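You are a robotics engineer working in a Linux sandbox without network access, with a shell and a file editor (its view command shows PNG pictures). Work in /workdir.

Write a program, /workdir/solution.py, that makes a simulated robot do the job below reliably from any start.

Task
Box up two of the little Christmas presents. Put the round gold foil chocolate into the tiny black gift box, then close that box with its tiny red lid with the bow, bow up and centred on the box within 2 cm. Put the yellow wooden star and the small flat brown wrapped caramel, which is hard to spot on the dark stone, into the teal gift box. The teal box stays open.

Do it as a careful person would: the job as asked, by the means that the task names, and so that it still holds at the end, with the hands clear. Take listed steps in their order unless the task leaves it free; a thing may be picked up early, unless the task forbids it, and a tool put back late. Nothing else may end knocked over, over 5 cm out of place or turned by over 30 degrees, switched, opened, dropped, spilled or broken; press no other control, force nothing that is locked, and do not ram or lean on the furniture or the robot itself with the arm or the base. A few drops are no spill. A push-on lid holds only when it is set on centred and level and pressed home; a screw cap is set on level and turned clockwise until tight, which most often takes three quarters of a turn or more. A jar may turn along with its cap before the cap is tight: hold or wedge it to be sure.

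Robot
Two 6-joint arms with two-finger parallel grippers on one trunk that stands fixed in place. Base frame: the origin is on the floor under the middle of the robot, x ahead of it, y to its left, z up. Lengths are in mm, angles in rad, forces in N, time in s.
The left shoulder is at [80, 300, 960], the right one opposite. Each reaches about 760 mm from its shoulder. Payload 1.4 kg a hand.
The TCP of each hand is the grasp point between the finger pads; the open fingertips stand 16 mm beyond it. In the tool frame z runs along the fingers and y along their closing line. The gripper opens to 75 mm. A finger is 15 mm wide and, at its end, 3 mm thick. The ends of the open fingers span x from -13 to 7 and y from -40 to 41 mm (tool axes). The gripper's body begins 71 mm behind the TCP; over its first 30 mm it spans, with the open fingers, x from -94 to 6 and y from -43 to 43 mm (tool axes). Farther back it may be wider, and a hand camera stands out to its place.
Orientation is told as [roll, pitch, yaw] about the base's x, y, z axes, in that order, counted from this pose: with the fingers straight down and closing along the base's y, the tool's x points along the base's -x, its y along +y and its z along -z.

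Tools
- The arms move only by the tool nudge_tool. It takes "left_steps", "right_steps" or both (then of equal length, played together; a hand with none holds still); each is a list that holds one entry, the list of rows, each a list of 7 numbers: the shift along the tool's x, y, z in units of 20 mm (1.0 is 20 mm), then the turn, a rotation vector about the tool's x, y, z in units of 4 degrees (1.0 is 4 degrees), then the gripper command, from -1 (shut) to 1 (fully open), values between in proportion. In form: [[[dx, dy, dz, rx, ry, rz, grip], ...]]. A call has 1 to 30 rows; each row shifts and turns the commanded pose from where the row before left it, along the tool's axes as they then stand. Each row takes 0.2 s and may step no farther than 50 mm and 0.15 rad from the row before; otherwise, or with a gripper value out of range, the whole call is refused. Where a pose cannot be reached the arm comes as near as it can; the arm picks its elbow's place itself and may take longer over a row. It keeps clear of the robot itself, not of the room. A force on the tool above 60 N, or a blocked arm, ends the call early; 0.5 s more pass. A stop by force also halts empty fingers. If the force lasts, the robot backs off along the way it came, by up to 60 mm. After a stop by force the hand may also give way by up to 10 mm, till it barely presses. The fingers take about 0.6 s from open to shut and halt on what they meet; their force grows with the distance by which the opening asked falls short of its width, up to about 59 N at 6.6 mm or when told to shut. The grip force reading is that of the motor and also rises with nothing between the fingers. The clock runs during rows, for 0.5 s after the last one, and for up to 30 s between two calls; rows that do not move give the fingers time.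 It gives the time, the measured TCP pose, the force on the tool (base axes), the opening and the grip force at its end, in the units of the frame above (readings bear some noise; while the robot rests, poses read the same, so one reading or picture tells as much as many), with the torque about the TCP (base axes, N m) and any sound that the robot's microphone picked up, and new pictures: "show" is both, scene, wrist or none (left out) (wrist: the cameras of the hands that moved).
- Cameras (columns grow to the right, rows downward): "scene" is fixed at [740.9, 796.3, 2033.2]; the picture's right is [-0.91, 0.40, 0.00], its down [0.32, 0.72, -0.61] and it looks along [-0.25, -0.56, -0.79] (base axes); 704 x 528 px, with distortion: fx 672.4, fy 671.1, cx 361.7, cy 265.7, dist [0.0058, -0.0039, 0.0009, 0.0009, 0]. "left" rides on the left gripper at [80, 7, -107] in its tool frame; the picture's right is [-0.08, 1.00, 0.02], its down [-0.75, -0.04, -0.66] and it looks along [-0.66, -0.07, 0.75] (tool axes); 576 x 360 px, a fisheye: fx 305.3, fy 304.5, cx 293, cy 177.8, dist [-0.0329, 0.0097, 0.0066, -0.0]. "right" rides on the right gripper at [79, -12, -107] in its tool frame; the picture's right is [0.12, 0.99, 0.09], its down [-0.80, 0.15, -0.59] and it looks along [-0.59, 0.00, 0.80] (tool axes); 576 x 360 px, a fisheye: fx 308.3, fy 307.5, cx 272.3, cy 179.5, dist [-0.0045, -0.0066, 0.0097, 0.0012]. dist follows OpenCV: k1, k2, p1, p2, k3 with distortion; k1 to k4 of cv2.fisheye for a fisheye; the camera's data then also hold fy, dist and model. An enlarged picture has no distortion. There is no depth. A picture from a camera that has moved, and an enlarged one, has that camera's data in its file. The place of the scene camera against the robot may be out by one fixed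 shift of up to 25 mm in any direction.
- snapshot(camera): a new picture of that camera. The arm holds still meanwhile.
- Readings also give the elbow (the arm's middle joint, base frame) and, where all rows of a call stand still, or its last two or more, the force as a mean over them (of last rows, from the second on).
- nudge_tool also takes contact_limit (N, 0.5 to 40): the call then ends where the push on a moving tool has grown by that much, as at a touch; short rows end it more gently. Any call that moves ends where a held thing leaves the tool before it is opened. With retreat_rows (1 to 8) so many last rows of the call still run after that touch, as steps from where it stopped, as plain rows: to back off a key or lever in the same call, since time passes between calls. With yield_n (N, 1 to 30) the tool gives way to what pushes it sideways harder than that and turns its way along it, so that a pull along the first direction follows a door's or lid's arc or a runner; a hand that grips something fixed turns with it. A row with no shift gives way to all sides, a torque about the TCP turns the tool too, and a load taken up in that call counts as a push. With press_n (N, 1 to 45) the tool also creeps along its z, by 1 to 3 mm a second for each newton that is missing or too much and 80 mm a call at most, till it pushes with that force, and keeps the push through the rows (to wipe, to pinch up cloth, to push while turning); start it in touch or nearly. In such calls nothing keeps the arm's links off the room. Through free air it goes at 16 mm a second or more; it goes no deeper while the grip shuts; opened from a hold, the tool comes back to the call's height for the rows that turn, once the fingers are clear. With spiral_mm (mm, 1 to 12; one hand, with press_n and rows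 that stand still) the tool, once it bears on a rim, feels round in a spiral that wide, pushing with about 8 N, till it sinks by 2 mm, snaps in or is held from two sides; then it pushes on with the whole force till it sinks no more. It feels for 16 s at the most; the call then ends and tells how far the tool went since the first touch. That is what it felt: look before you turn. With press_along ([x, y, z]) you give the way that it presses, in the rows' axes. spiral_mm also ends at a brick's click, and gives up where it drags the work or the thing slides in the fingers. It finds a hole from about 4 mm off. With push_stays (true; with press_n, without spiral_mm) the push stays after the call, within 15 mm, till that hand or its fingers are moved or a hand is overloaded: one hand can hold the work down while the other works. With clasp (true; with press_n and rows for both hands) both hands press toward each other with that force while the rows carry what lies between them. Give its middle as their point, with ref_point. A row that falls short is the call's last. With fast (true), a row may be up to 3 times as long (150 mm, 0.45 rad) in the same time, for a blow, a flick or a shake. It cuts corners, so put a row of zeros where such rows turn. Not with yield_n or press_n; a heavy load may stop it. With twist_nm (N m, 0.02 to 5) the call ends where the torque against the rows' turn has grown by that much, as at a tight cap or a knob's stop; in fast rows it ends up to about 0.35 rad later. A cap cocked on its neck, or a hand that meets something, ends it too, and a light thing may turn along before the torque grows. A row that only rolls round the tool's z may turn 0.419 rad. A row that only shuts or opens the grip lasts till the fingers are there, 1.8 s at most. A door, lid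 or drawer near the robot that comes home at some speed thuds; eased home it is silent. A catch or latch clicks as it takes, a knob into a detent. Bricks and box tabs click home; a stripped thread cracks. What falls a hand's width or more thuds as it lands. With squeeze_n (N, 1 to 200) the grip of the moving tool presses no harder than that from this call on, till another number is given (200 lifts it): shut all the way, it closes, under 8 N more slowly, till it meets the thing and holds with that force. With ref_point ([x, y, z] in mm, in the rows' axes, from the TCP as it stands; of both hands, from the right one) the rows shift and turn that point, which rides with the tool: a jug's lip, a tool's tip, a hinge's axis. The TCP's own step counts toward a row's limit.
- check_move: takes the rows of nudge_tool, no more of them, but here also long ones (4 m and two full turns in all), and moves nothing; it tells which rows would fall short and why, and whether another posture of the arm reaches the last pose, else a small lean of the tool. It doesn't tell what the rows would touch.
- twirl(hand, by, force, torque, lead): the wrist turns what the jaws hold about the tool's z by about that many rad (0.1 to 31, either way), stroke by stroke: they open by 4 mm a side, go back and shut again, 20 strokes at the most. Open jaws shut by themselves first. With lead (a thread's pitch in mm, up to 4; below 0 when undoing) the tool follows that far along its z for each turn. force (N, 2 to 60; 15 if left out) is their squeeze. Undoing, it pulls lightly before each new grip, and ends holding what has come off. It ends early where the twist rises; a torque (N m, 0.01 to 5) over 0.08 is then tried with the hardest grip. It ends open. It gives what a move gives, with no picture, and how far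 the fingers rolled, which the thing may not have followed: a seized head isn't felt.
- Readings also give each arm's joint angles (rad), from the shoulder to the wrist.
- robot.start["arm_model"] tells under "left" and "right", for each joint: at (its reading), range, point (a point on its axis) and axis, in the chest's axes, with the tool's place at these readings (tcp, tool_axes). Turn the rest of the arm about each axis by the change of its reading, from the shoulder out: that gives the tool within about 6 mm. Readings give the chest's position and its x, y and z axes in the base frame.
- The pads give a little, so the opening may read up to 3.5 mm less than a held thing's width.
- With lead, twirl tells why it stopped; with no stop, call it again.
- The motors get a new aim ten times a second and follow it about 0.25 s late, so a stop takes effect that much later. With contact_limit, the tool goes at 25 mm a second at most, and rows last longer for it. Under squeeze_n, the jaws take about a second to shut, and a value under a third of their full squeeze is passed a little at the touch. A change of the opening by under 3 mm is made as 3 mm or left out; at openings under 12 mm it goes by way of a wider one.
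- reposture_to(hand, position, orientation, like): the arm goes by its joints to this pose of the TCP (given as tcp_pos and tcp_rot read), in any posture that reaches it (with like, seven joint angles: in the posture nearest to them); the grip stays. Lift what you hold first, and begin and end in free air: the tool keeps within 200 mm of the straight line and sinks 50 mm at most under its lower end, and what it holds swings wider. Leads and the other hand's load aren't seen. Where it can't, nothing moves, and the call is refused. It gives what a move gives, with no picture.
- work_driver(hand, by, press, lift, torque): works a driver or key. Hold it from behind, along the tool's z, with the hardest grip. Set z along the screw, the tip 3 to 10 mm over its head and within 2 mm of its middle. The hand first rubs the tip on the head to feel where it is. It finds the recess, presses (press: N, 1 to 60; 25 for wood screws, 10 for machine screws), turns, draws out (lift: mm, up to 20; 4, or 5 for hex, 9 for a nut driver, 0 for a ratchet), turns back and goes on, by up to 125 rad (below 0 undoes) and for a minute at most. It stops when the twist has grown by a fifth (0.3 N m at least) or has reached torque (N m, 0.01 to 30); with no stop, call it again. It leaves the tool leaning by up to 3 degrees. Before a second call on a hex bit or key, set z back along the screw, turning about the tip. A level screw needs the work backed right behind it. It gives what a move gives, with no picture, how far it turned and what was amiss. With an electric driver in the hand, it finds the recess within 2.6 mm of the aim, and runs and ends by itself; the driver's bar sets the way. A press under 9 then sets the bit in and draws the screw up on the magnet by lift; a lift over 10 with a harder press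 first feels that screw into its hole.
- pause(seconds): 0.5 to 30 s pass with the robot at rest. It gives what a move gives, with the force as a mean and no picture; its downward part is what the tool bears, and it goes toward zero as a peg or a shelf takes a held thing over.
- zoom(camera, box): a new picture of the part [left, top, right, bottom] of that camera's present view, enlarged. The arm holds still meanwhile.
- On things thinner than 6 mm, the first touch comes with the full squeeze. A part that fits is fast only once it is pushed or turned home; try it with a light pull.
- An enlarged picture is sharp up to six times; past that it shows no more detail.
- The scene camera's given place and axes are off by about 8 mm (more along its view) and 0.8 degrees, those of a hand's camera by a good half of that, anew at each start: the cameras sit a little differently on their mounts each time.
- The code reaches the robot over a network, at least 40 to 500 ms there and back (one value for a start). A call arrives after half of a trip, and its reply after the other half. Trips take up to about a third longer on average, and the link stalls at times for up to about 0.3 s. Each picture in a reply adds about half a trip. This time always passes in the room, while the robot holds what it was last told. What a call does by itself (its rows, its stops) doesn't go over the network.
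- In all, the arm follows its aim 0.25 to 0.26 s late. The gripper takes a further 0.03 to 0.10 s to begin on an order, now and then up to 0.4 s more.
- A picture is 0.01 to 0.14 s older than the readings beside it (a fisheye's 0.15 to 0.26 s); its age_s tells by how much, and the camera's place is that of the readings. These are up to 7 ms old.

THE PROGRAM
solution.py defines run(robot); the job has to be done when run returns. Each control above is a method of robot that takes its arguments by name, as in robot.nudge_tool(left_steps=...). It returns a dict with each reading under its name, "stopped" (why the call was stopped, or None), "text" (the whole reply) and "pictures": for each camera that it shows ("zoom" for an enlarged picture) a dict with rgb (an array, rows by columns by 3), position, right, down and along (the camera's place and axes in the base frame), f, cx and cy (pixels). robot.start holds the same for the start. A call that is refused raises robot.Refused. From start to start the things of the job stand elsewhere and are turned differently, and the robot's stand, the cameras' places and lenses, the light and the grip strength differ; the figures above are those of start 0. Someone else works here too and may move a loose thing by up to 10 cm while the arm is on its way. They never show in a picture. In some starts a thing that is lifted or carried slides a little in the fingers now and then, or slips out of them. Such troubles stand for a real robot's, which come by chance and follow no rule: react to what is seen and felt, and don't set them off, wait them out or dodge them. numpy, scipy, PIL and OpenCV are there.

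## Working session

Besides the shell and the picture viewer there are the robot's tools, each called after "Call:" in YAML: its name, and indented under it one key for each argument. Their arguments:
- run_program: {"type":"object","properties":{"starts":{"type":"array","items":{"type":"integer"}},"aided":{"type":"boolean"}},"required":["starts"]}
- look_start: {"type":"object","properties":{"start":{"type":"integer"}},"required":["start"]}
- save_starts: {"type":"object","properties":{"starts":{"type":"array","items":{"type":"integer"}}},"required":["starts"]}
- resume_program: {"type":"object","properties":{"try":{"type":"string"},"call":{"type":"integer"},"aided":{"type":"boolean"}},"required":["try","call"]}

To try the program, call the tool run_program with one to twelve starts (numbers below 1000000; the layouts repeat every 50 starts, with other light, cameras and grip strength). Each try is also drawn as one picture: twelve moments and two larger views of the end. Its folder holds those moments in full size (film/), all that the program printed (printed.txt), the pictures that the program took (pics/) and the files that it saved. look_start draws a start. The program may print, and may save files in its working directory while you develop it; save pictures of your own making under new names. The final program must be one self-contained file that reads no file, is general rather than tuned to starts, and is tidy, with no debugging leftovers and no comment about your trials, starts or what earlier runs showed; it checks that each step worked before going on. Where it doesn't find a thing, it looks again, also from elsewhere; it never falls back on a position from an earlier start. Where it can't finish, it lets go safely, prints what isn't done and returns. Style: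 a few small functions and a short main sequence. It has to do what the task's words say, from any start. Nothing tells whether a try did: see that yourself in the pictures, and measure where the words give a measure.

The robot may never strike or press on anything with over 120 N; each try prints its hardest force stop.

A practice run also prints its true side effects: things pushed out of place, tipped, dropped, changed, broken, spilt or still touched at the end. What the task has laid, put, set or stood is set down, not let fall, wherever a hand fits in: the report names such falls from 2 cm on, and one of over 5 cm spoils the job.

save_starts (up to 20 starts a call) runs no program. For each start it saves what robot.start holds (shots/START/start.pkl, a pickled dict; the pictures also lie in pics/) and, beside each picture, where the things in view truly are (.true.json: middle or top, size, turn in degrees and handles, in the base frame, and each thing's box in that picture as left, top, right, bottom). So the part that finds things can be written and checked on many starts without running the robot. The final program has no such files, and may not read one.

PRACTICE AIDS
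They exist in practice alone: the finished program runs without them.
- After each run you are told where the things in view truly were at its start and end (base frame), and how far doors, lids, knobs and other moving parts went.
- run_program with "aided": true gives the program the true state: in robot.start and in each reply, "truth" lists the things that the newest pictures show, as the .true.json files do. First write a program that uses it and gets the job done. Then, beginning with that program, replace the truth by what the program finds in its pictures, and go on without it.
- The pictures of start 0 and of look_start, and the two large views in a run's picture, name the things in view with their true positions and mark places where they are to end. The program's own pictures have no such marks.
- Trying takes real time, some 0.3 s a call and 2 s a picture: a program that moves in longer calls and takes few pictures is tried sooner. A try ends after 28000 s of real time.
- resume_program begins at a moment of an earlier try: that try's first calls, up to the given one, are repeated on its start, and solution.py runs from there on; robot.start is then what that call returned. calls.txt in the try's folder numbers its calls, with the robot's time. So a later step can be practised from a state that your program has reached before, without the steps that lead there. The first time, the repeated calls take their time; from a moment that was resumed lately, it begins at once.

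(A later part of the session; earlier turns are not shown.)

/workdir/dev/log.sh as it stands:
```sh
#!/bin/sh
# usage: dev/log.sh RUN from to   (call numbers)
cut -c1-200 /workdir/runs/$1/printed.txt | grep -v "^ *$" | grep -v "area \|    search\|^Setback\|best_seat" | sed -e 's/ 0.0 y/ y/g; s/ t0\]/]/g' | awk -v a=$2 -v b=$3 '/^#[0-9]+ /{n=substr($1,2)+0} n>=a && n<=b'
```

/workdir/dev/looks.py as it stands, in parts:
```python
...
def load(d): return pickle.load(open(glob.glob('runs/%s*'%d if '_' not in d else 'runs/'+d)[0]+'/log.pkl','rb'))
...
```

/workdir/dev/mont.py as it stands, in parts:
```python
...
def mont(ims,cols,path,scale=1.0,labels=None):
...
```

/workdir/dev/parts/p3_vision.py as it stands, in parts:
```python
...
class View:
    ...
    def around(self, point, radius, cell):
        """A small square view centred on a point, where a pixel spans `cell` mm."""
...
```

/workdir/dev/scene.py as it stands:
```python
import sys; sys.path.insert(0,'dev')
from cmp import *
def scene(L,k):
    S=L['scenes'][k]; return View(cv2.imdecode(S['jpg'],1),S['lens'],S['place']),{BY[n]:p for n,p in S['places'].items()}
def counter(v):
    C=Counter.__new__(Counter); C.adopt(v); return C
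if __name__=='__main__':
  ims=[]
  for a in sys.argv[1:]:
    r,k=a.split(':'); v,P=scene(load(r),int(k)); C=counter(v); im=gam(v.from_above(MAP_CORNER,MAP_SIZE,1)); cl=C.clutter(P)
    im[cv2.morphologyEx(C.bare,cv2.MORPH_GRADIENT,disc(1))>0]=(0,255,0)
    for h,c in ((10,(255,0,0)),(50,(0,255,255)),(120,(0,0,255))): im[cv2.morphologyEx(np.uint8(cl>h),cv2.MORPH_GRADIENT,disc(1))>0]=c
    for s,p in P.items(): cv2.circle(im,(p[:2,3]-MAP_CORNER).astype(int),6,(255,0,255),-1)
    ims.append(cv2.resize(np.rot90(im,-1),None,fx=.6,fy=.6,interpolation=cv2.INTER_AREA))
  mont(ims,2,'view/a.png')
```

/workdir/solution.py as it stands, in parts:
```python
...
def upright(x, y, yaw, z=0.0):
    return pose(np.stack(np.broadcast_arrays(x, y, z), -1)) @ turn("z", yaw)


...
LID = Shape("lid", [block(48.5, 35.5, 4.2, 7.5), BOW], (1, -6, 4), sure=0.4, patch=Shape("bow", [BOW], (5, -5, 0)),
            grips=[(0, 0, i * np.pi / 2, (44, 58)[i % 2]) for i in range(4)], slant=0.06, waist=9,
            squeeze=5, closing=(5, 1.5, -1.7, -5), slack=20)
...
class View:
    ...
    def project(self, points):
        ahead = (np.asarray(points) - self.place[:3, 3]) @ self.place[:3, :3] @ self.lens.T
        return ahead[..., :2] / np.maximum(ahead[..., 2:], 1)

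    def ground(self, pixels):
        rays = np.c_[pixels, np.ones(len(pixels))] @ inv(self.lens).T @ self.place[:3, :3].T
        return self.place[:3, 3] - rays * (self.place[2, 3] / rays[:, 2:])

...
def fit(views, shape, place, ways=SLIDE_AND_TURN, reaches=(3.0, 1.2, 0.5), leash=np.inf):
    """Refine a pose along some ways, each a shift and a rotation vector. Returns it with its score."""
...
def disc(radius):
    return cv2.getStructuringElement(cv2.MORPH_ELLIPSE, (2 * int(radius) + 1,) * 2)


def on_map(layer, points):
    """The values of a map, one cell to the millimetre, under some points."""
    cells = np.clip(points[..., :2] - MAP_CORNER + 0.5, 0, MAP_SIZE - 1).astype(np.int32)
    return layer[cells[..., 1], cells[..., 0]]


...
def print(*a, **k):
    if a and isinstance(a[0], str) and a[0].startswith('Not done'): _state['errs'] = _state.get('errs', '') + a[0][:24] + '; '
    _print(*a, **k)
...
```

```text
                                                                                                                                                                                                                                                                                                                                                                                                                                                                                                                                                                                                                                                                                                                                                                                                                                                                                                                                                                                                                                                                                                                                                                                                                                                                                                                                                                                                                                                                                                                       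                                                                                                                                                                                                                                                                                                                                                                                                                                                                                                                                                                                                                                                                                                                                                                                                                                                                                                                                                                                                                 #76 the chocolate has left the fingers;  real 944 s cpu 118

start 120: the program ran to its end; ended at 403 s after 222 calls; force stops 0; side effects: none; picture: runs/036_start120/film.png
truly, at the start (base frame, mm): foil chocolate middle [496.0, -60.0, 925.0], turned -135.0 degrees; small gift box middle [535.0, -9.0, 930.0], turned -25.0 degrees; lid with a bow middle [593.0, -253.0, 926.0], turned -25.0 degrees; wooden star middle [475.0, 308.0, 924.0], turned -132.0 degrees; gift box middle [615.0, 156.0, 947.0], turned -16.0 degrees; wrapped caramel middle [467.0, 49.0, 926.0], turned 157.0 degrees; front packing tape middle [632.0, -336.0, 1001.0], turned -96.0 degrees; mug middle [717.0, 262.0, 965.0], turned -87.0 degrees; marker pen middle [713.0, -146.0, 925.0], turned -106.0 degrees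; box lid middle [409.0, -658.0, 937.0], turned -108.0 degrees; top kitchen chest drawer middle [677.0, -42.0, 784.0], slid to 0.0 (shut 0.0, open 585.0)
truly, at the end (base frame, mm): foil chocolate middle [534.0, -9.0, 929.0], turned -166.0 degrees; small gift box middle [534.0, -9.0, 930.0], turned -26.0 degrees; lid with a bow middle [534.0, -10.0, 951.0], turned -26.0 degrees; wooden star middle [612.0, 154.0, 928.0], turned 150.0 degrees; gift box middle [615.0, 156.0, 947.0], turned -16.0 degrees; wrapped caramel middle [613.0, 153.0, 946.0], turned 120.0 degrees; box lid middle [409.0, -658.0, 937.0], turned -108.0 degrees
truly, parts that move: top kitchen chest drawer slides from 0 (shut) to 585 (open) mm: 0 at the start, 0 to 0 on the way, 0 at the end; second kitchen chest drawer slides from 0 (shut) to 585 (open) mm: 0 at the start, 0 to 0 on the way, 0 at the end
                                                                                                                                                                                                                                                                                                                                                                                                                                                                                                                                                                                                                                                                                                                                                                                                                                                                                                                                                                                                                                                                                                                                                                                                                                                                                                                                                                                                                                                                                                                                                                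                                                                                                                                                                                                                                                                                                                                                                                                                                                                                                                                                                                                                                                                                                                                                                                                                                                                                                                                                                                                                  real 543 s cpu 64

start 121: the program ran to its end; ended at 629 s after 388 calls; force stops 0; side effects: none; picture: runs/036_start121/film.png
truly, at the start (base frame, mm): foil chocolate middle [418.0, -279.0, 926.0], turned -92.0 degrees; small gift box middle [616.0, -271.0, 931.0], turned -145.0 degrees; lid with a bow middle [422.0, 237.0, 927.0], turned 16.0 degrees; wooden star middle [489.0, -317.0, 925.0], turned 34.0 degrees; gift box middle [588.0, 35.0, 948.0], turned -10.0 degrees; wrapped caramel middle [451.0, -31.0, 927.0], turned 141.0 degrees; box lid middle [532.0, -750.0, 938.0], turned -60.0 degrees; front packing tape middle [667.0, -405.0, 1002.0], turned -86.0 degrees
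truly, at the end (base frame, mm): foil chocolate middle [615.0, -272.0, 930.0], turned -60.0 degrees; small gift box middle [616.0, -273.0, 931.0], turned -141.0 degrees; lid with a bow middle [615.0, -273.0, 954.0], turned -138.0 degrees; wooden star middle [578.0, 28.0, 929.0], turned 121.0 degrees; gift box middle [587.0, 34.0, 948.0], turned -8.0 degrees; wrapped caramel middle [586.0, 30.0, 947.0], turned 144.0 degrees
truly, parts that move: filter tap handle turns from 0 (shut) to 90 (open) degrees: -0 at the start, -0 to -0 on the way, -0 at the end; top kitchen chest drawer slides from 0 (shut) to 585 (open) mm: 0 at the start, 0 to 0 on the way, 0 at the end; second kitchen chest drawer slides from 0 (shut) to 585 (open) mm: 0 at the start, 0 to 0 on the way, 0 at the end
                                                                                                                                                                                                                                                                                                                                                                                                                                                                                                                                                                                                                                                                                                                                                                                                                                                                                                                                                                                                                                                                                                                                                                                                                                                                                                                                                                                                                                                                                                                                                                                                                                                                     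                                                                                                                                                                                                                                                                                                                                                                                                                                                                                                                                                                                                                                                                                                                                                #111 the lid is nowhere to be seen; #138 the lid is nowhere to be seen; #246 the star has left the fingers; #272 the star is creeping out of the fingers;  real 1036 s cpu 195

start 123: the program ran to its end; ended at 666 s after 389 calls; force stops 0; side effects: none; picture: runs/036_start123/film.png
truly, at the start (base frame, mm): foil chocolate middle [428.0, -356.0, 927.0], turned 114.0 degrees; small gift box middle [645.0, -123.0, 931.0], turned 60.0 degrees; lid with a bow middle [556.0, 314.0, 928.0], turned -86.0 degrees; wooden star middle [510.0, -355.0, 926.0], turned 95.0 degrees; gift box middle [668.0, 110.0, 949.0], turned 92.0 degrees; wrapped caramel middle [614.0, -26.0, 927.0], turned 5.0 degrees; box lid middle [487.0, -781.0, 939.0], turned -37.0 degrees; mug middle [707.0, 257.0, 967.0], turned -101.0 degrees; front packing tape middle [638.0, -398.0, 1003.0], turned -96.0 degrees
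truly, at the end (base frame, mm): small gift box middle [645.0, -123.0, 931.0], turned 60.0 degrees; lid with a bow middle [645.0, -123.0, 952.0], turned -120.0 degrees; wooden star middle [665.0, 111.0, 930.0], turned 70.0 degrees; gift box middle [669.0, 114.0, 949.0], turned 90.0 degrees; wrapped caramel middle [670.0, 112.0, 947.0], turned -98.0 degrees; box lid middle [487.0, -781.0, 939.0], turned -37.0 degrees
truly, parts that move: top kitchen chest drawer slides from 0 (shut) to 585 (open) mm: 0 at the start, 0 to 0 on the way, 0 at the end; second kitchen chest drawer slides from 0 (shut) to 585 (open) mm: 0 at the start, 0 to 0 on the way, 0 at the end
                                                                                                                                                                                                                                                                                                                                                                                                                                                                                                                                                                                                                                                                                                                                                                                                                                                                                                                                                                                                                                                                                                                                                                                                                                                                                                                                                                                                                                                                                                                                                                                                                                                                                                                                                                                             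                                                                                                                                                                                                                                                                                                                                                                                                                                                                                                                                                                                                                                                                                                                                             #63 the chocolate is not where it was;  real 935 s cpu 98

start 133: the program ran to its end; ended at 648 s after 331 calls; force stops 0; side effects: none; picture: runs/036_start133/film.png
truly, at the start (base frame, mm): foil chocolate middle [415.0, -24.0, 919.0], turned 148.0 degrees; small gift box middle [505.0, 342.0, 924.0], turned -179.0 degrees; lid with a bow middle [588.0, -179.0, 920.0], turned 122.0 degrees; wooden star middle [404.0, -465.0, 919.0], turned 6.0 degrees; gift box middle [577.0, 166.0, 942.0], turned 98.0 degrees; wrapped caramel middle [535.0, -55.0, 920.0], turned 180.0 degrees; front packing tape middle [628.0, -362.0, 996.0], turned -95.0 degrees; marker pen middle [702.0, -169.0, 919.0], turned -105.0 degrees; top kitchen chest drawer middle [664.0, -66.0, 779.0], slid to 0.0 (shut 0.0, open 585.0)
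truly, at the end (base frame, mm): foil chocolate middle [505.0, 342.0, 923.0], turned 138.0 degrees; small gift box middle [505.0, 342.0, 924.0], turned -179.0 degrees; lid with a bow middle [505.0, 342.0, 948.0], turned 179.0 degrees; gift box middle [606.0, 224.0, 942.0], turned 98.0 degrees; wrapped caramel middle [606.0, 223.0, 940.0], turned 75.0 degrees
truly, parts that move: top kitchen chest drawer slides from 0 (shut) to 585 (open) mm: 0 at the start, 0 to 0 on the way, 0 at the end; second kitchen chest drawer slides from 0 (shut) to 585 (open) mm: 0 at the start, 0 to 0 on the way, 0 at the end
                                                                                                                                                                                                                                                                                                                                                                                                                                                                                                                                                                                                                                                                                                                                                                                                                                                                                                                                                                                                                                                                                                                                                                                                                                                                                                                                                                                                                                                                                                                                                                                                                                                                                                                                                                                                                                                        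                                                                                                                                                                                                                                                                                                                                                                                                                                                                                                                                                                                                                                                                                                                          real 873 s cpu 89

start 136: the program ran to its end; ended at 430 s after 260 calls; force stops 0; side effects: none; picture: runs/036_start136/film.png
truly, at the start (base frame, mm): foil chocolate middle [592.0, -66.0, 913.0], turned 165.0 degrees; small gift box middle [489.0, 10.0, 918.0], turned -87.0 degrees; lid with a bow middle [461.0, 381.0, 914.0], turned -60.0 degrees; wooden star middle [490.0, -294.0, 912.0], turned -47.0 degrees; gift box middle [516.0, 255.0, 935.0], turned 31.0 degrees; wrapped caramel middle [584.0, 104.0, 914.0], turned -162.0 degrees; box lid middle [464.0, -587.0, 925.0], turned -84.0 degrees; front packing tape middle [635.0, -286.0, 989.0], turned -94.0 degrees; mug middle [694.0, 391.0, 954.0], turned -152.0 degrees; teaspoon middle [751.0, 188.0, 908.0], turned -150.0 degrees; marker pen middle [705.0, -92.0, 913.0], turned -104.0 degrees
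truly, at the end (base frame, mm): foil chocolate middle [489.0, 11.0, 917.0], turned 64.0 degrees; small gift box middle [489.0, 10.0, 918.0], turned -87.0 degrees; lid with a bow middle [490.0, 11.0, 939.0], turned -87.0 degrees; wooden star middle [518.0, 258.0, 916.0], turned -57.0 degrees; gift box middle [516.0, 255.0, 935.0], turned 31.0 degrees; wrapped caramel middle [521.0, 256.0, 934.0], turned -84.0 degrees; box lid middle [464.0, -587.0, 925.0], turned -84.0 degrees
truly, parts that move: top kitchen chest drawer slides from 0 (shut) to 585 (open) mm: 0 at the start, 0 to 0 on the way, 0 at the end; second kitchen chest drawer slides from 0 (shut) to 585 (open) mm: 0 at the start, 0 to 0 on the way, 0 at the end
                                                                                                                                                                                                                                                                                                                                                                                                                                                                                                                                                                                                                                                                                                                                                                                                                                                                                                                                                                                                                                                                                                                                                                                                                                                                                                                                                                                                                                                                                                                                                                                                                                                                                                                               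                                                                                                                                                                                                                                                                                                                                                                                                                                                                                                                                                                                                                                                                                                                                                                                                                                                  real 681 s cpu 113

start 131: the program ran to its end; ended at 641 s after 411 calls; force stops 0; side effects: none; picture: runs/036_start131/film.png
truly, at the start (base frame, mm): foil chocolate middle [578.0, -151.0, 921.0], turned -42.0 degrees; small gift box middle [545.0, 237.0, 925.0], turned -103.0 degrees; lid with a bow middle [662.0, -354.0, 922.0], turned 67.0 degrees; wooden star middle [544.0, -368.0, 920.0], turned -113.0 degrees; gift box middle [707.0, 93.0, 943.0], turned 74.0 degrees; wrapped caramel middle [538.0, 61.0, 921.0], turned -33.0 degrees; front packing tape middle [724.0, -380.0, 997.0], turned -94.0 degrees; mug middle [766.0, 280.0, 961.0], turned -151.0 degrees; marker pen middle [795.0, -186.0, 921.0], turned -104.0 degrees; top kitchen chest drawer middle [755.0, -84.0, 780.0], slid to 0.0 (shut 0.0, open 585.0)
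truly, at the end (base frame, mm): foil chocolate middle [545.0, 235.0, 925.0], turned -3.0 degrees; small gift box middle [544.0, 235.0, 925.0], turned -103.0 degrees; lid with a bow middle [550.0, 244.0, 949.0], turned 74.0 degrees; wooden star middle [715.0, 94.0, 924.0], turned -75.0 degrees; gift box middle [707.0, 93.0, 943.0], turned 74.0 degrees; wrapped caramel middle [705.0, 92.0, 941.0], turned -122.0 degrees
truly, parts that move: top kitchen chest drawer slides from 0 (shut) to 585 (open) mm: 0 at the start, 0 to 0 on the way, 0 at the end; second kitchen chest drawer slides from 0 (shut) to 585 (open) mm: 0 at the start, 0 to 0 on the way, 0 at the end
                                                                                                                                                                                                                                                                                                                                                                                                                                                                                                                                                                                                                                                                                                                                                                                                                                                                                                                                                                                                                                                                                                                                                                                                                                                                                                                                                                                                                                                                                                                                                                                                                                                                                                                                                                                           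                                                                                                                                                                                                                                                                                                                                                                                                                                                                                                                                                                                                                                                                                                                                                                                      real 932 s cpu 115
```

```bash
cd /workdir; dev/log.sh 036_start118 240 356 | grep -v "search \(teal\|lid\|choc\|cara\|black\)\|area\|Setback" | cut -c1-210 | sed 's/stock teal box.*\(star[^]]*\]\).*/stock \1/' | head -60
```

```text
#245 touch_down . left [527.4 -99.5 18.3 y120 t50]
      look52 [527.5 -99.5 16.8 y119 t50] reg NONE
    grip 0.0 -> gap 43.8 force 21.2 [527.5 -99.5 16.9 y119 t50]
      look53 [526.6 -100.1 40.5 y118 t52] reg 18 [-0.9 -0.7 -0.8]
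#254 stage . left [540.0 300.0 y17]
      look54 [521.9 326.8 56.1 y118 t53] reg 102 [-0.9 -2.2  0.7]
      look55 [521.7 327.3 55.7 y118 t53] reg 96 [-0.  -0.4  0.3]
      look56 [525.9 327.6 55.6 y117 t55] reg 96 [-0.1  0.8  0.4]
#261 touch_down . left [519.6 329.1 16.8 y124 t50]
SETBACK #263 the left arm stopped: it falls short
#263 recover .
#263 set_aside . left
#274 stage . left [545.2 -130.3 y12]
      look57 [560.7 -105.6 51.1 y119 t60] reg NONE
      look58 [541.9 -111.8 50.7 y117 t57] reg NONE
SETBACK #279 the left arm stopped: it falls short
#279 set_aside . left
#290 stage . left [545.2 -130.3 y12]
      look59 [524.0 -104.7 53.6 y118 t53] reg 34 [ 3.2 -2.4  0.1]
      look60 [523.6 -105.3 53.1 y117 t54] reg 28 [-0.  -1.6 -0.4]
      look61 [523.4 -106.3 51.8 y117 t55] reg 25 [-0.8 -1.8  0.9]
      look62 [525.1 -107.1 51.4 y117 t55] reg 26 [ 0.5 -2.4  1.2]
SETBACK #299 the left arm stopped: it falls short
SETBACK #300 the left arm stopped: stopped in row 1 (left hand): the force on the tool passed its limit at 65 N (the readings are from after the stop); the commanded pose is now the measured one
#304 take_stock .
  stock teal box[710.3 277.2 y60] lid[509.7 -15.4 27.0 y85] black box[515.2 -24.4 y74] chocolate*[514.9 -24.4 y28] caramel[506.1 107.3 y51]
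    plan_move (left right) . . lid black box . -> (right [0.0 6.0 19.8 y90 t35] 58 None)
#315 pick . right lid [0.0 6.0 19.8 y90 t35] 58
      look63 [497.6 -16.5 105.2 y172 t40] reg 66 [ 1.3  1.7 -0.6]
    confirm lid () wrist 0.63
      look64 [503.4 -12.7 89.5 y173 t39] reg 69 [-0.3  0.6 -0.1]
      look65 [503.6 -17.0 74.2 y168 t37] reg 78 [1.4 0.1 0.7]
    confirm lid () wrist 0.69
#322 touch_down . right [502.8 -15.7 46.8 y170 t35]
      look66 [502.4 -16.9 44.3 y170 t35] reg 49 [ 0.4 -0.5 -0.5]
    grip 63.0 -> gap 63.7 force 0.1 [502.5 -16.7 44.2 y170 t35]
    grip 59.5 -> gap 60.8 force 0.0 [502.8 -16.8 43.9 y170 t35]
    grip 56.3 -> gap 55.0 force 1.0 [502.9 -16.9 43.9 y170 t35]
    grip 53.0 -> gap 52.8 force 1.5 [502.9 -16.6 44.1 y170 t35]
      look67 [502.3 -16.9 76.0 y168 t38] reg 84 [-0.1  0.5 -0.1]
#334 seat . right black box
      look68 [503.0 -18.5 82.8 y161 t38] reg 94 [-1.5  1.7  0.3]
    confirm black box 0.701 wrist 0.12
      look69 [509.6 -21.7 68.8 y162 t37] reg 74 [0.3 0.2 0.2]
      look70 [508.7 -18.9 46.9 y170 t36] reg 65 [ 0.5 -0.2 -0.6]
      look71 [507.6 -19.4 53.0 y170 t36] reg 66 [ 0.8 -1.1 -0.2]
      look72 [506.8 -17.9 53.0 y170 t36] reg 69 [ 0.4 -0.5  0.1]
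    confirm black box () wrist 0.74
#345 touch_down . right [506.4 -16.5 44.3 y171 t35]
#349 release . right 20 39
    grip 72.8 -> gap 73.0 force 0.1 [507.2 -16.4 43.9 y170 t36]
      look73 [505.9 -16.6 70.9 y169 t38] reg 72 [-0.3  0.9  0.3]
#355 take_stock .
  stock teal box[710.4 277.1 y60] lid*[512.1 -18.8 27.0 y73] black box[512.2 -17.4 y81] chocolate*[514.9 -24.4 y28] caramel[506.8 108.4 y50]
```

```bash
cd /workdir && sed -n '/pick . right lid/,/plan_move.*star/p' runs/036_start101/printed.txt | grep -v "search\|area\|confirm\|look\|stock" | cut -c1-130
```

```text
#142 pick . right lid [7.9 0.3 17.7 y-5 t54] 44
#149 touch_down . right [673.9 -467.0 17.7 y144 t54]
    grip 49.0 -> gap 50.2 force 0.1 [674.3 -467.2 17.9 y143 t54]
    grip 45.5 -> gap 44.3 force 0.0 [674.3 -466.9 17.8 y143 t54]
    grip 42.3 -> gap 42.8 force 0.0 [674.4 -467.0 18.0 y143 t54]
    grip 39.0 -> gap 38.8 force 0.5 [674.1 -466.3 17.5 y143 t54]
#163 stage . right [545.0 -235.0 0.0 y138 t0]
#169 touch_down . right [539.4 -230.1 18.1 y132 t54]
#171 release . right 20 45
    grip 58.8 -> gap 58.6 force 0.0 [538.8 -231.4 19.1 y133 t55]
    plan_move (left right) . . lid black box . -> (right [0.0 6.7 19.3 y90 t41] 58 None)
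#188 pick . right lid [0.0 6.7 19.3 y90 t41] 58
#196 touch_down . right [539.9 -240.3 19.3 y-132 t41]
    grip 63.0 -> gap 63.5 force 0.1 [540.5 -239.3 18.9 y-132 t41]
    grip 59.5 -> gap 59.8 force 0.1 [541.3 -238.9 19.2 y-132 t41]
    grip 56.3 -> gap 57.4 force 0.5 [541.4 -239.4 19.2 y-132 t41]
    grip 53.0 -> gap 51.1 force 0.8 [541.4 -239.2 19.4 y-132 t41]
#207 seat . right black box
    best_seat . right black box -> [0.0 -0.0 27.0 y0 t0]
    best_seat . right black box -> [0.0 -0.0 27.0 y0 t0]
    SLID lid [1.4 0.  1.5]
#215 touch_down . right [566.6 -86.6 47.9 y-158 t41]
#219 release . right 20 39
    grip 73.6 -> gap 73.2 force 0.1 [566.8 -85.7 46.2 y-158 t42]
    plan_move (left right) . . star teal box . -> (left [-7.7 -23.6 18.8 y72 t46] 44 None)
```

```bash
cd /workdir && cat dev/raw.py; python3 dev/raw.py 036_start118 52 53 54 56 59 62; sed -n '249,264p' runs/036_start118/calls.txt | cut -c1-150
```

```text
import sys; sys.path.insert(0,'dev')
from scene import *
L=load(sys.argv[1])
ims=[cv2.resize(gam(cv2.imdecode(L['looks'][int(i)]['jpg'],1)),None,fx=.6,fy=.6,interpolation=cv2.INTER_AREA) for i in sys.argv[2:]]
mont(ims,3,'view/a.png')
249 373.9 s nudge_tool
250 374.1 s zoom
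251 376.4 s nudge_tool
252 379.5 s nudge_tool
253 381.5 s nudge_tool
254 381.7 s zoom
255 386.1 s nudge_tool
256 390.2 s nudge_tool
257 390.4 s zoom
258 392.3 s nudge_tool
259 392.6 s zoom
260 394.6 s nudge_tool
261 394.9 s zoom
262 396.9 s nudge_tool
263 398.6 s nudge_tool
264 398.9 s zoom
```

View /workdir/view/a.png

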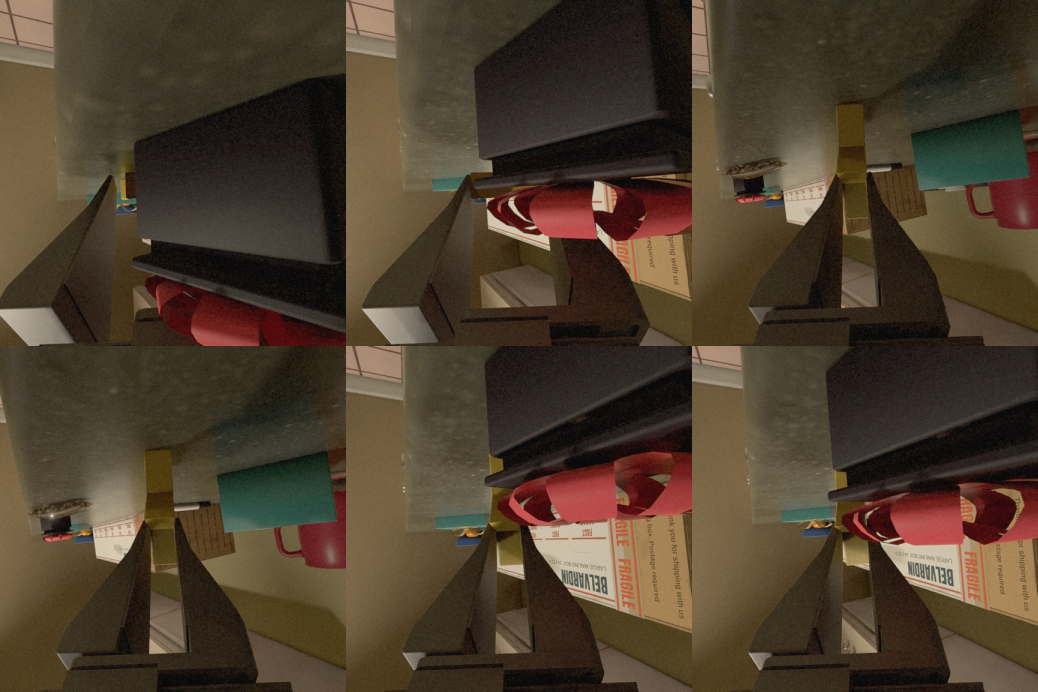

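```bash
cd /workdir && for r in 034_start85 036_start114 036_start121 036_start119; do echo == $r; grep -v "search\|area\|confirm\|stock\|best_seat" runs/$r/printed.txt | grep -B4 "^SETBACK.*fingers" | cut -c1-90; done; grep "search lid" runs/036_start121/printed.txt | head -5; grep -o "lid\[[^]]*\]" runs/036_start121/printed.txt | head -3; cat > /tmp/v.py <<'E'
import sys; sys.path.insert(0,'dev')
from scene import *
ims=[]
L=load('036_start118'); ks=[i for i,S in enumerate(L['scenes']) if S['n']>300]
for k in (ks[0],ks[2],ks[-1]): ims.append(gam(scene(L,k)[0].around(np.r_[530,-20,0.],200,1.25).rgb))
L=load('036_start121')
for k in (0,1,3): ims.append(gam(scene(L,k)[0].around(np.r_[430,230,0.],200,1.25).rgb))
mont(ims,3,'view/a.png')
E
python3 /tmp/v.py
```

```text
== 034_start85
      look41 [541.1 280.2 45.6 y118 t37] reg 68 [ 0.  -0.4 -0.2]
#164 touch_down . left [539.3 281.7 20.0 y121 t35]
      look42 [539.8 279.3 19.9 y120 t36] reg 46 [ 1.  -1.9 -0.2]
    grip 0.0 -> gap 43.9 force 20.0 [540.0 278.8 19.8 y120 t36]
SETBACK #173 the star has left the fingers
== 036_start114
      look47 [585.9 321.5 45.9 y-172 t31] reg 46 [-0.2 -0.6  0.4]
#196 touch_down . left [585.8 322.0 20.4 y-173 t28]
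      look48 [586.3 322.0 20.6 y-172 t28] reg 31 [ 0.5 -0.5 -0.5]
    grip 0.0 -> gap 44.6 force 22.1 [588.1 321.5 20.3 y-172 t28]
SETBACK #205 the star has left the fingers
--
      look55 [587.6 321.6 20.9 y-172 t28] reg 32 [0.1 1.  0.2]
    grip 0.0 -> gap 44.6 force 19.8 [587.7 322.2 20.7 y-172 t28]
      look56 [588.9 321.5 51.7 y-171 t31] reg 29 [ 0.1 -0.4 -0.7]
#240 seat . left teal box
SETBACK #243 the star has left the fingers
== 036_start121
      look56 [514.8 -360.4 39.4 y122 t36] reg 64 [0.  0.1 0.1]
#238 touch_down . right [514.7 -360.6 19.8 y124 t35]
      look57 [513.3 -360.4 19.3 y124 t35] reg 56 [ 0.1  0.5 -0.1]
    grip 0.0 -> gap 43.8 force 19.1 [514.8 -360.2 19.3 y124 t35]
SETBACK #246 the star has left the fingers
--
#265 touch_down . right [521.9 -365.9 19.8 y120 t35]
      look62 [521.9 -366.0 19.9 y120 t35] reg 56 [0.9 0.1 0.3]
    grip 0.0 -> gap 43.8 force 22.0 [522.0 -366.0 20.2 y120 t35]
      look63 [522.5 -365.9 55.3 y117 t38] reg 46 [-0.5  0.5 -0.7]
SETBACK #272 the star is creeping out of the fingers
== 036_start119
      look19 [494.8 -80.3 40.6 y-102 t49] reg 38 [ 0.6 -0.5 -0.7]
#65 touch_down . right [493.9 -81.4 19.7 y-103 t47]
      look20 [493.2 -80.9 21.7 y-104 t47] reg NONE
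    grip 0.0 -> gap 19.9 force 13.1 [495.5 -78.9 21.3 y-103 t47]
SETBACK #76 the chocolate has left the fingers
    search lid (([820.6 32.7 0.0 y39 t0] 0.318) ([693.6 -348.3 0.0 y54 t0] 0.144))
    search lid (([848.5 -334.4 0.0 y-167 t0] 0.165) ([848.3 -334.1 0.0 y-166 t0] 0.163))
    search lid (([750.2 167.5 0.0 y165 t0] 0.198) ([645.5 228.5 0.0 y170 t0] 0.0513))
    search lid (([801.0 42.6 0.0 y44 t0] 0.348) ([796.3 69.6 0.0 y74 t0] 0.278))
    search lid (([800.4 36.0 0.0 y46 t0] 0.346) ([799.2 35.1 0.0 y114 t0] 0.33))
lid[430.1 225.1 0.0 y16 t0]
lid[439.5 44.1 0.0 y-77 t0]
```

View /workdir/view/a.png

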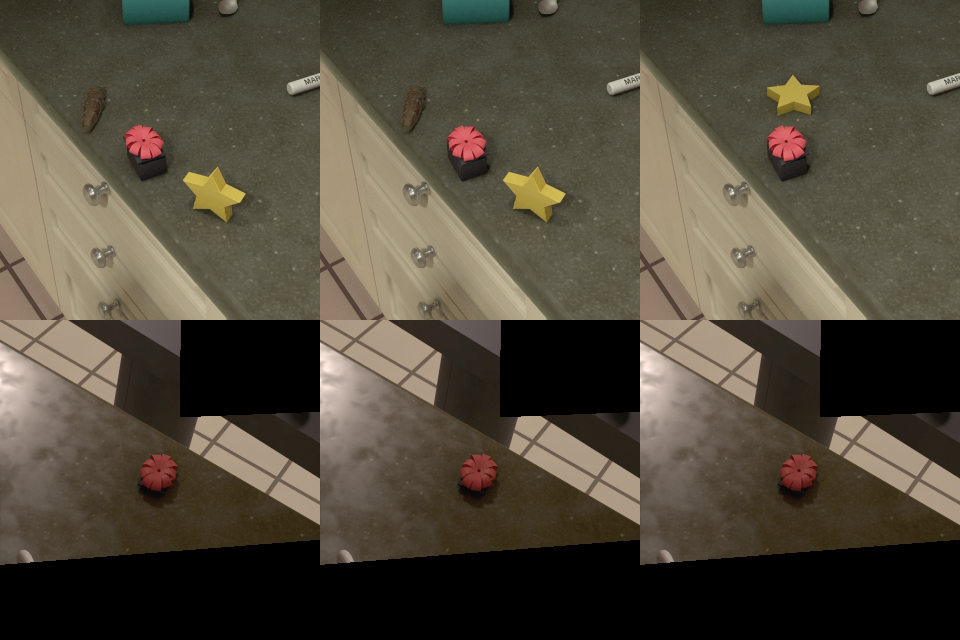

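```bash
cd /workdir; printf 'def run(robot):\n    pass\n' > solution.py; python3 dev/scene.py 036_start121:0 036_start121:3; cat > /tmp/v.py <<'E'
import sys; sys.path.insert(0,'dev')
from scene import *
L=load('036_start121')
for k in (0,3):
    v,P=scene(L,k); C=counter(v); p=np.array([[430,225,10.]]); seen=v.ground(v.project(p))
    top = cv2.fillConvexPoly(0 * C.bare, cv2.convexHull(cv2.findNonZero(C.bare)), 1)
    rim = disc(LID.radius + 22) - np.pad(disc(LID.radius + 14), 8)
    around = cv2.filter2D(np.float32(C.bare), -1, rim / rim.sum(), borderType=cv2.BORDER_CONSTANT)
    print(on_map(top,p),on_map(C.bare,seen),on_map(around,seen),fit([v],LID,upright(430,225,0.28))[1])
E
python3 /tmp/v.py; grep "search lid" runs/036_start121/printed.txt | head -24 | cut -c16-60 | tr '\n' ' '
```

```text
[0] [0] [-0.] 0.6701800437534557
[1] [0] [0.8] 0.6737874551126135
(([820.6 32.7 0.0 y39 t0] 0.318) ([693.6 -348 (([848.5 -334.4 0.0 y-167 t0] 0.165) ([848.3  (([750.2 167.5 0.0 y165 t0] 0.198) ([645.5 22 (([801.0 42.6 0.0 y44 t0] 0.348) ([796.3 69.6 (([800.4 36.0 0.0 y46 t0] 0.346) ([799.2 35.1 (([802.8 -545.2 0.0 y170 t0] 0.201) ([730.2 - (([797.8 1.2 0.0 y128 t0] 0.342) ([827.3 25.0 (([797.4 7.7 0.0 y118 t0] 0.358) ([798.4 12.6 (([848.4 -334.0 0.0 y-166 t0] 0.158) ([848.4  (([748.5 167.3 0.0 y173 t0] 0.194) ([774.6 14 (([796.3 70.1 0.0 y61 t0] 0.269) ([797.3 68.7 (([799.6 35.0 0.0 y109 t0] 0.285) ([799.2 70. (([801.9 -542.7 0.0 y2 t0] 0.192) ([746.6 -43 (([797.8 -0.0 0.0 y111 t0] 0.346) ([797.9 7.1 (([799.3 14.8 0.0 y120 t0] 0.376) ([800.3 13. (([430.1 225.1 0.0 y16 t0] 0.674) ([692.9 -34 (([848.3 -334.3 0.0 y-166 t0] 0.169) ([848.1  (([612.5 -319.9 0.0 y37 t0] 0.592) ([603.0 -3 (([612.3 -320.0 0.0 y38 t0] 0.592) ([602.3 -3 (([612.4 -320.2 0.0 y39 t0] 0.582) ([604.1 -3 (([612.4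 -320.1 0.0 y38 t0] 0.597) ([628.5 -3 (([612.5 -320.1 0.0 y38 t0] 0.589) ([692.9 -3 
```

View /workdir/view/a.png

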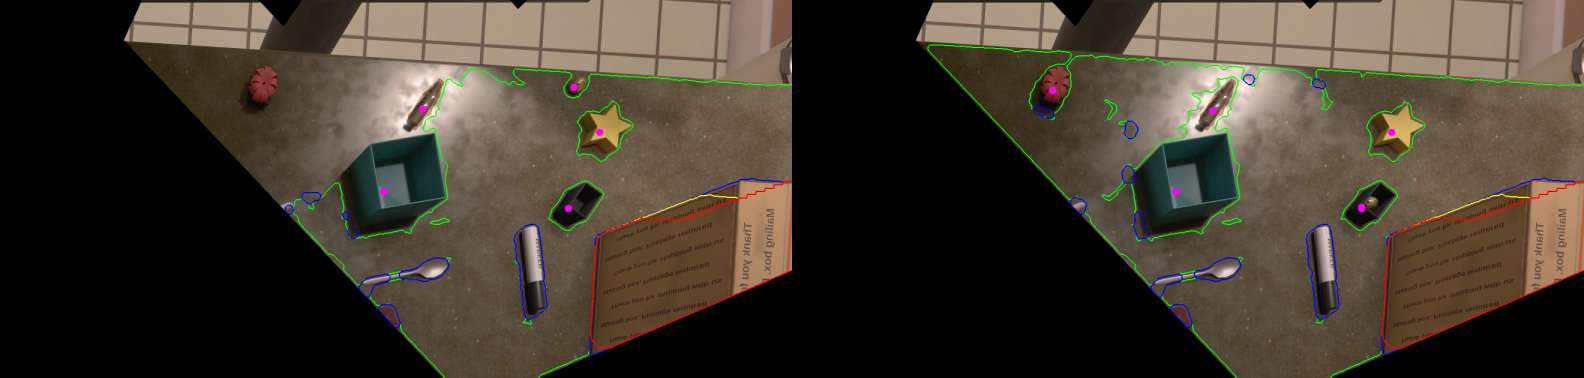

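Call:
resume_program:
  try: "036_start101"
  call: 188

```text
start 101: the program ran to its end; ended at 327 s after 0 calls; force stops 0; side effects: ring box lid broken; picture: runs/037_start101/film.png
truly, at the start (base frame, mm): foil chocolate middle [714.0, -298.0, 925.0], turned -177.0 degrees; small gift box middle [603.0, -65.0, 930.0], turned 114.0 degrees; lid with a bow middle [659.0, -400.0, 926.0], turned -34.0 degrees; wooden star middle [569.0, 319.0, 924.0], turned 111.0 degrees; gift box middle [696.0, 118.0, 947.0], turned 14.0 degrees; wrapped caramel middle [525.0, 126.0, 926.0], turned -39.0 degrees; front packing tape middle [793.0, -362.0, 1001.0], turned -84.0 degrees; mug middle [738.0, 307.0, 965.0], turned -148.0 degrees; marker pen middle [831.0, -159.0, 925.0], turned -94.0 degrees
truly, at the end (base frame, mm): foil chocolate middle [605.0, -65.0, 929.0], turned -148.0 degrees; small gift box middle [603.0, -65.0, 930.0], turned 114.0 degrees; lid with a bow middle [576.0, -216.0, 926.0], turned -41.0 degrees; wooden star middle [569.0, 319.0, 924.0], turned 111.0 degrees; gift box middle [696.0, 118.0, 947.0], turned 14.0 degrees; wrapped caramel middle [525.0, 126.0, 926.0], turned -39.0 degrees
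truly, parts that move: top kitchen chest drawer slides from 0 (shut) to 585 (open) mm: 0 at the start, 0 to 0 on the way, 0 at the end; second kitchen chest drawer slides from 0 (shut) to 585 (open) mm: 0 at the start, 0 to 0 on the way, 0 at the end
```

```bash
cd /workdir; dev/log.sh 036_start101 149 175 | grep -v "search\|area\|confirm\|stock" | cut -c1-100; sed -n '149,163p' runs/036_start101/calls.txt | tr '\n' ';'
```

```text
#149 touch_down . right [673.9 -467.0 17.7 y144 t54]
      look33 [674.5 -466.8 18.1 y143 t54] reg 30 [-0.1  0.6  0.5]
    grip 49.0 -> gap 50.2 force 0.1 [674.3 -467.2 17.9 y143 t54]
    grip 45.5 -> gap 44.3 force 0.0 [674.3 -466.9 17.8 y143 t54]
    grip 42.3 -> gap 42.8 force 0.0 [674.4 -467.0 18.0 y143 t54]
    grip 39.0 -> gap 38.8 force 0.5 [674.1 -466.3 17.5 y143 t54]
      look34 [674.7 -465.9 42.4 y142 t56] reg 85 [ 0.4 -0.7 -0.7]
#163 stage . right [545.0 -235.0 y138]
      look35 [541.2 -225.4 51.6 y128 t56] reg 133 [-0.2  3.8 -0.8]
      look36 [538.4 -226.1 44.8 y129 t56] reg 130 [-1.   1.7  0.3]
      look37 [537.2 -228.4 40.7 y129 t56] reg 125 [-0.2  0.4 -0. ]
#169 touch_down . right [539.4 -230.1 18.1 y132 t54]
#171 release . right 20 45
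    grip 58.8 -> gap 58.6 force 0.0 [538.8 -231.4 19.1 y133 t55]
149 268.2 s zoom;150 270.2 s nudge_tool;151 271.8 s nudge_tool;152 273.3 s nudge_tool;153 274.6 s nudge_tool;154 275.9 s nudge_tool;155 276.3 s zoom;156 278.6 s nudge_tool;157 280.1 s nudge_tool;158 281.8 s nudge_tool;159 283.7 s nudge_tool;160 285.0 s nudge_tool;161 288.1 s nudge_tool;162 290.2 s nudge_tool;163 290.6 s zoom;
```

Call:
resume_program:
  try: "036_start101"
  call: 163

```text
start 101: the program ran to its end; ended at 291 s after 0 calls; force stops 0; side effects: ring box lid broken; ring box lid is still touched; picture: runs/038_start101/film.png
truly, at the start (base frame, mm): foil chocolate middle [714.0, -298.0, 925.0], turned -177.0 degrees; small gift box middle [603.0, -65.0, 930.0], turned 114.0 degrees; lid with a bow middle [659.0, -400.0, 926.0], turned -34.0 degrees; wooden star middle [569.0, 319.0, 924.0], turned 111.0 degrees; gift box middle [696.0, 118.0, 947.0], turned 14.0 degrees; wrapped caramel middle [525.0, 126.0, 926.0], turned -39.0 degrees; front packing tape middle [793.0, -362.0, 1001.0], turned -84.0 degrees; mug middle [738.0, 307.0, 965.0], turned -148.0 degrees; marker pen middle [831.0, -159.0, 925.0], turned -94.0 degrees
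truly, at the end (base frame, mm): foil chocolate middle [605.0, -65.0, 929.0], turned -148.0 degrees; small gift box middle [603.0, -65.0, 930.0], turned 114.0 degrees; lid with a bow middle [712.0, -445.0, 951.0], turned -31.0 degrees; wooden star middle [569.0, 319.0, 924.0], turned 111.0 degrees; gift box middle [696.0, 118.0, 947.0], turned 14.0 degrees; wrapped caramel middle [525.0, 126.0, 926.0], turned -39.0 degrees; front packing tape middle [793.0, -362.0, 1001.0], turned -84.0 degrees; bottom packing tape middle [942.0, -347.0, 917.0], turned -84.0 degrees; brown parcel end middle [940.0, -319.0, 1001.0], turned -84.0 degrees; top packing tape middle [942.0, -347.0, 1086.0], turned -84.0 degrees; marker pen middle [831.0, -159.0, 925.0], turned -94.0 degrees; box lid middle [712.0, -764.0, 937.0], turned -69.0 degrees; marker cap middle [882.0, -164.0, 925.0], turned -94.0 degrees; big parcel middle [973.0, -645.0, 1001.0], turned -84.0 degrees; top kitchen chest drawer middle [774.0, -65.0, 784.0], slid to 0.0 (shut 0.0, open 585.0)
truly, parts that move: top kitchen chest drawer slides from 0 (shut) to 585 (open) mm: 0 at the start, 0 to 0 on the way, 0 at the end; second kitchen chest drawer slides from 0 (shut) to 585 (open) mm: 0 at the start, 0 to 0 on the way, 0 at the end
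```

Call:
resume_program:
  try: "036_start101"
  call: 157

```text
start 101: the program ran to its end; ended at 280 s after 0 calls; force stops 0; side effects: ring box lid is still touched; picture: runs/039_start101/film.png
truly, at the start (base frame, mm): foil chocolate middle [714.0, -298.0, 925.0], turned -177.0 degrees; small gift box middle [603.0, -65.0, 930.0], turned 114.0 degrees; lid with a bow middle [659.0, -400.0, 926.0], turned -34.0 degrees; wooden star middle [569.0, 319.0, 924.0], turned 111.0 degrees; gift box middle [696.0, 118.0, 947.0], turned 14.0 degrees; wrapped caramel middle [525.0, 126.0, 926.0], turned -39.0 degrees; front packing tape middle [793.0, -362.0, 1001.0], turned -84.0 degrees; mug middle [738.0, 307.0, 965.0], turned -148.0 degrees; marker pen middle [831.0, -159.0, 925.0], turned -94.0 degrees
truly, at the end (base frame, mm): foil chocolate middle [605.0, -65.0, 929.0], turned -148.0 degrees; small gift box middle [603.0, -65.0, 930.0], turned 114.0 degrees; lid with a bow middle [713.0, -447.0, 926.0], turned -30.0 degrees; wooden star middle [569.0, 319.0, 924.0], turned 111.0 degrees; gift box middle [696.0, 118.0, 947.0], turned 14.0 degrees; wrapped caramel middle [525.0, 126.0, 926.0], turned -39.0 degrees; front packing tape middle [793.0, -362.0, 1001.0], turned -84.0 degrees; bottom packing tape middle [942.0, -347.0, 917.0], turned -84.0 degrees; brown parcel end middle [940.0, -319.0, 1001.0], turned -84.0 degrees; top packing tape middle [942.0, -347.0, 1086.0], turned -84.0 degrees; marker pen middle [831.0, -159.0, 925.0], turned -94.0 degrees; box lid middle [712.0, -764.0, 937.0], turned -69.0 degrees; marker cap middle [882.0, -164.0, 925.0], turned -94.0 degrees; big parcel middle [973.0, -645.0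, 1001.0], turned -84.0 degrees; top kitchen chest drawer middle [774.0, -65.0, 784.0], slid to 0.0 (shut 0.0, open 585.0)
truly, parts that move: top kitchen chest drawer slides from 0 (shut) to 585 (open) mm: 0 at the start, 0 to 0 on the way, 0 at the end; second kitchen chest drawer slides from 0 (shut) to 585 (open) mm: 0 at the start, 0 to 0 on the way, 0 at the end
```

```bash
cd /workdir; python3 dev/raw.py 036_start101 32 33 34
```

```text
(no output)
```

View /workdir/view/a.png

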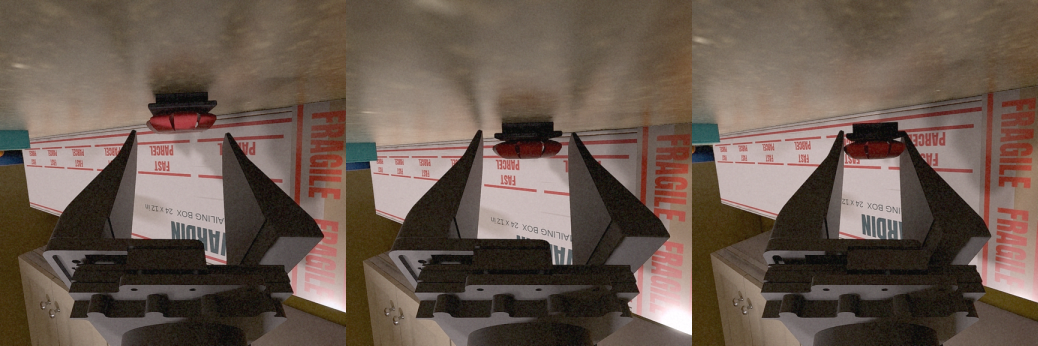

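```bash
cd /workdir; cat > /tmp/exp.py <<'E'
def run(robot):
    for o,sq in STEPS:
        r=robot.nudge_tool(right_steps=[[[0]*6+[2*o/75-1]]*3],squeeze_n=sq)
        print(o,sq,r['right_finger_gap'],r['right_grip_force'],r['time_s'],r['stopped'])
E
(echo "STEPS=[(42.3,5),(39,5)]"; cat /tmp/exp.py) > solution.py
```

```text
(no output)
```

Call:
resume_program:
  try: "036_start101"
  call: 157

```text
start 101: the program ran to its end; ended at 284 s after 2 calls; force stops 0; side effects: ring box lid broken; ring box lid is still touched; picture: runs/040_start101/film.png
truly, at the start (base frame, mm): foil chocolate middle [714.0, -298.0, 925.0], turned -177.0 degrees; small gift box middle [603.0, -65.0, 930.0], turned 114.0 degrees; lid with a bow middle [659.0, -400.0, 926.0], turned -34.0 degrees; wooden star middle [569.0, 319.0, 924.0], turned 111.0 degrees; gift box middle [696.0, 118.0, 947.0], turned 14.0 degrees; wrapped caramel middle [525.0, 126.0, 926.0], turned -39.0 degrees; front packing tape middle [793.0, -362.0, 1001.0], turned -84.0 degrees; mug middle [738.0, 307.0, 965.0], turned -148.0 degrees; marker pen middle [831.0, -159.0, 925.0], turned -94.0 degrees
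truly, at the end (base frame, mm): foil chocolate middle [605.0, -65.0, 929.0], turned -148.0 degrees; small gift box middle [603.0, -65.0, 930.0], turned 114.0 degrees; lid with a bow middle [713.0, -446.0, 926.0], turned -30.0 degrees; wooden star middle [569.0, 319.0, 924.0], turned 111.0 degrees; gift box middle [696.0, 118.0, 947.0], turned 14.0 degrees; wrapped caramel middle [525.0, 126.0, 926.0], turned -39.0 degrees; front packing tape middle [793.0, -362.0, 1001.0], turned -84.0 degrees; bottom packing tape middle [942.0, -347.0, 917.0], turned -84.0 degrees; brown parcel end middle [940.0, -319.0, 1001.0], turned -84.0 degrees; top packing tape middle [942.0, -347.0, 1086.0], turned -84.0 degrees; marker pen middle [831.0, -159.0, 925.0], turned -94.0 degrees; box lid middle [712.0, -764.0, 937.0], turned -69.0 degrees; marker cap middle [882.0, -164.0, 925.0], turned -94.0 degrees; big parcel middle [973.0, -645.0, 1001.0], turned -84.0 degrees; top kitchen chest drawer middle [774.0, -65.0, 784.0], slid to 0.0 (shut 0.0, open 585.0)
truly, parts that move: top kitchen chest drawer slides from 0 (shut) to 585 (open) mm: 0 at the start, 0 to 0 on the way, 0 at the end
42.3 5 42.8 0.3 281.8 None
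39 5 39.4 0.1 283.7 stopped in row 2 (right hand): the held thing left the tool; the commanded pose is now the measured one
```

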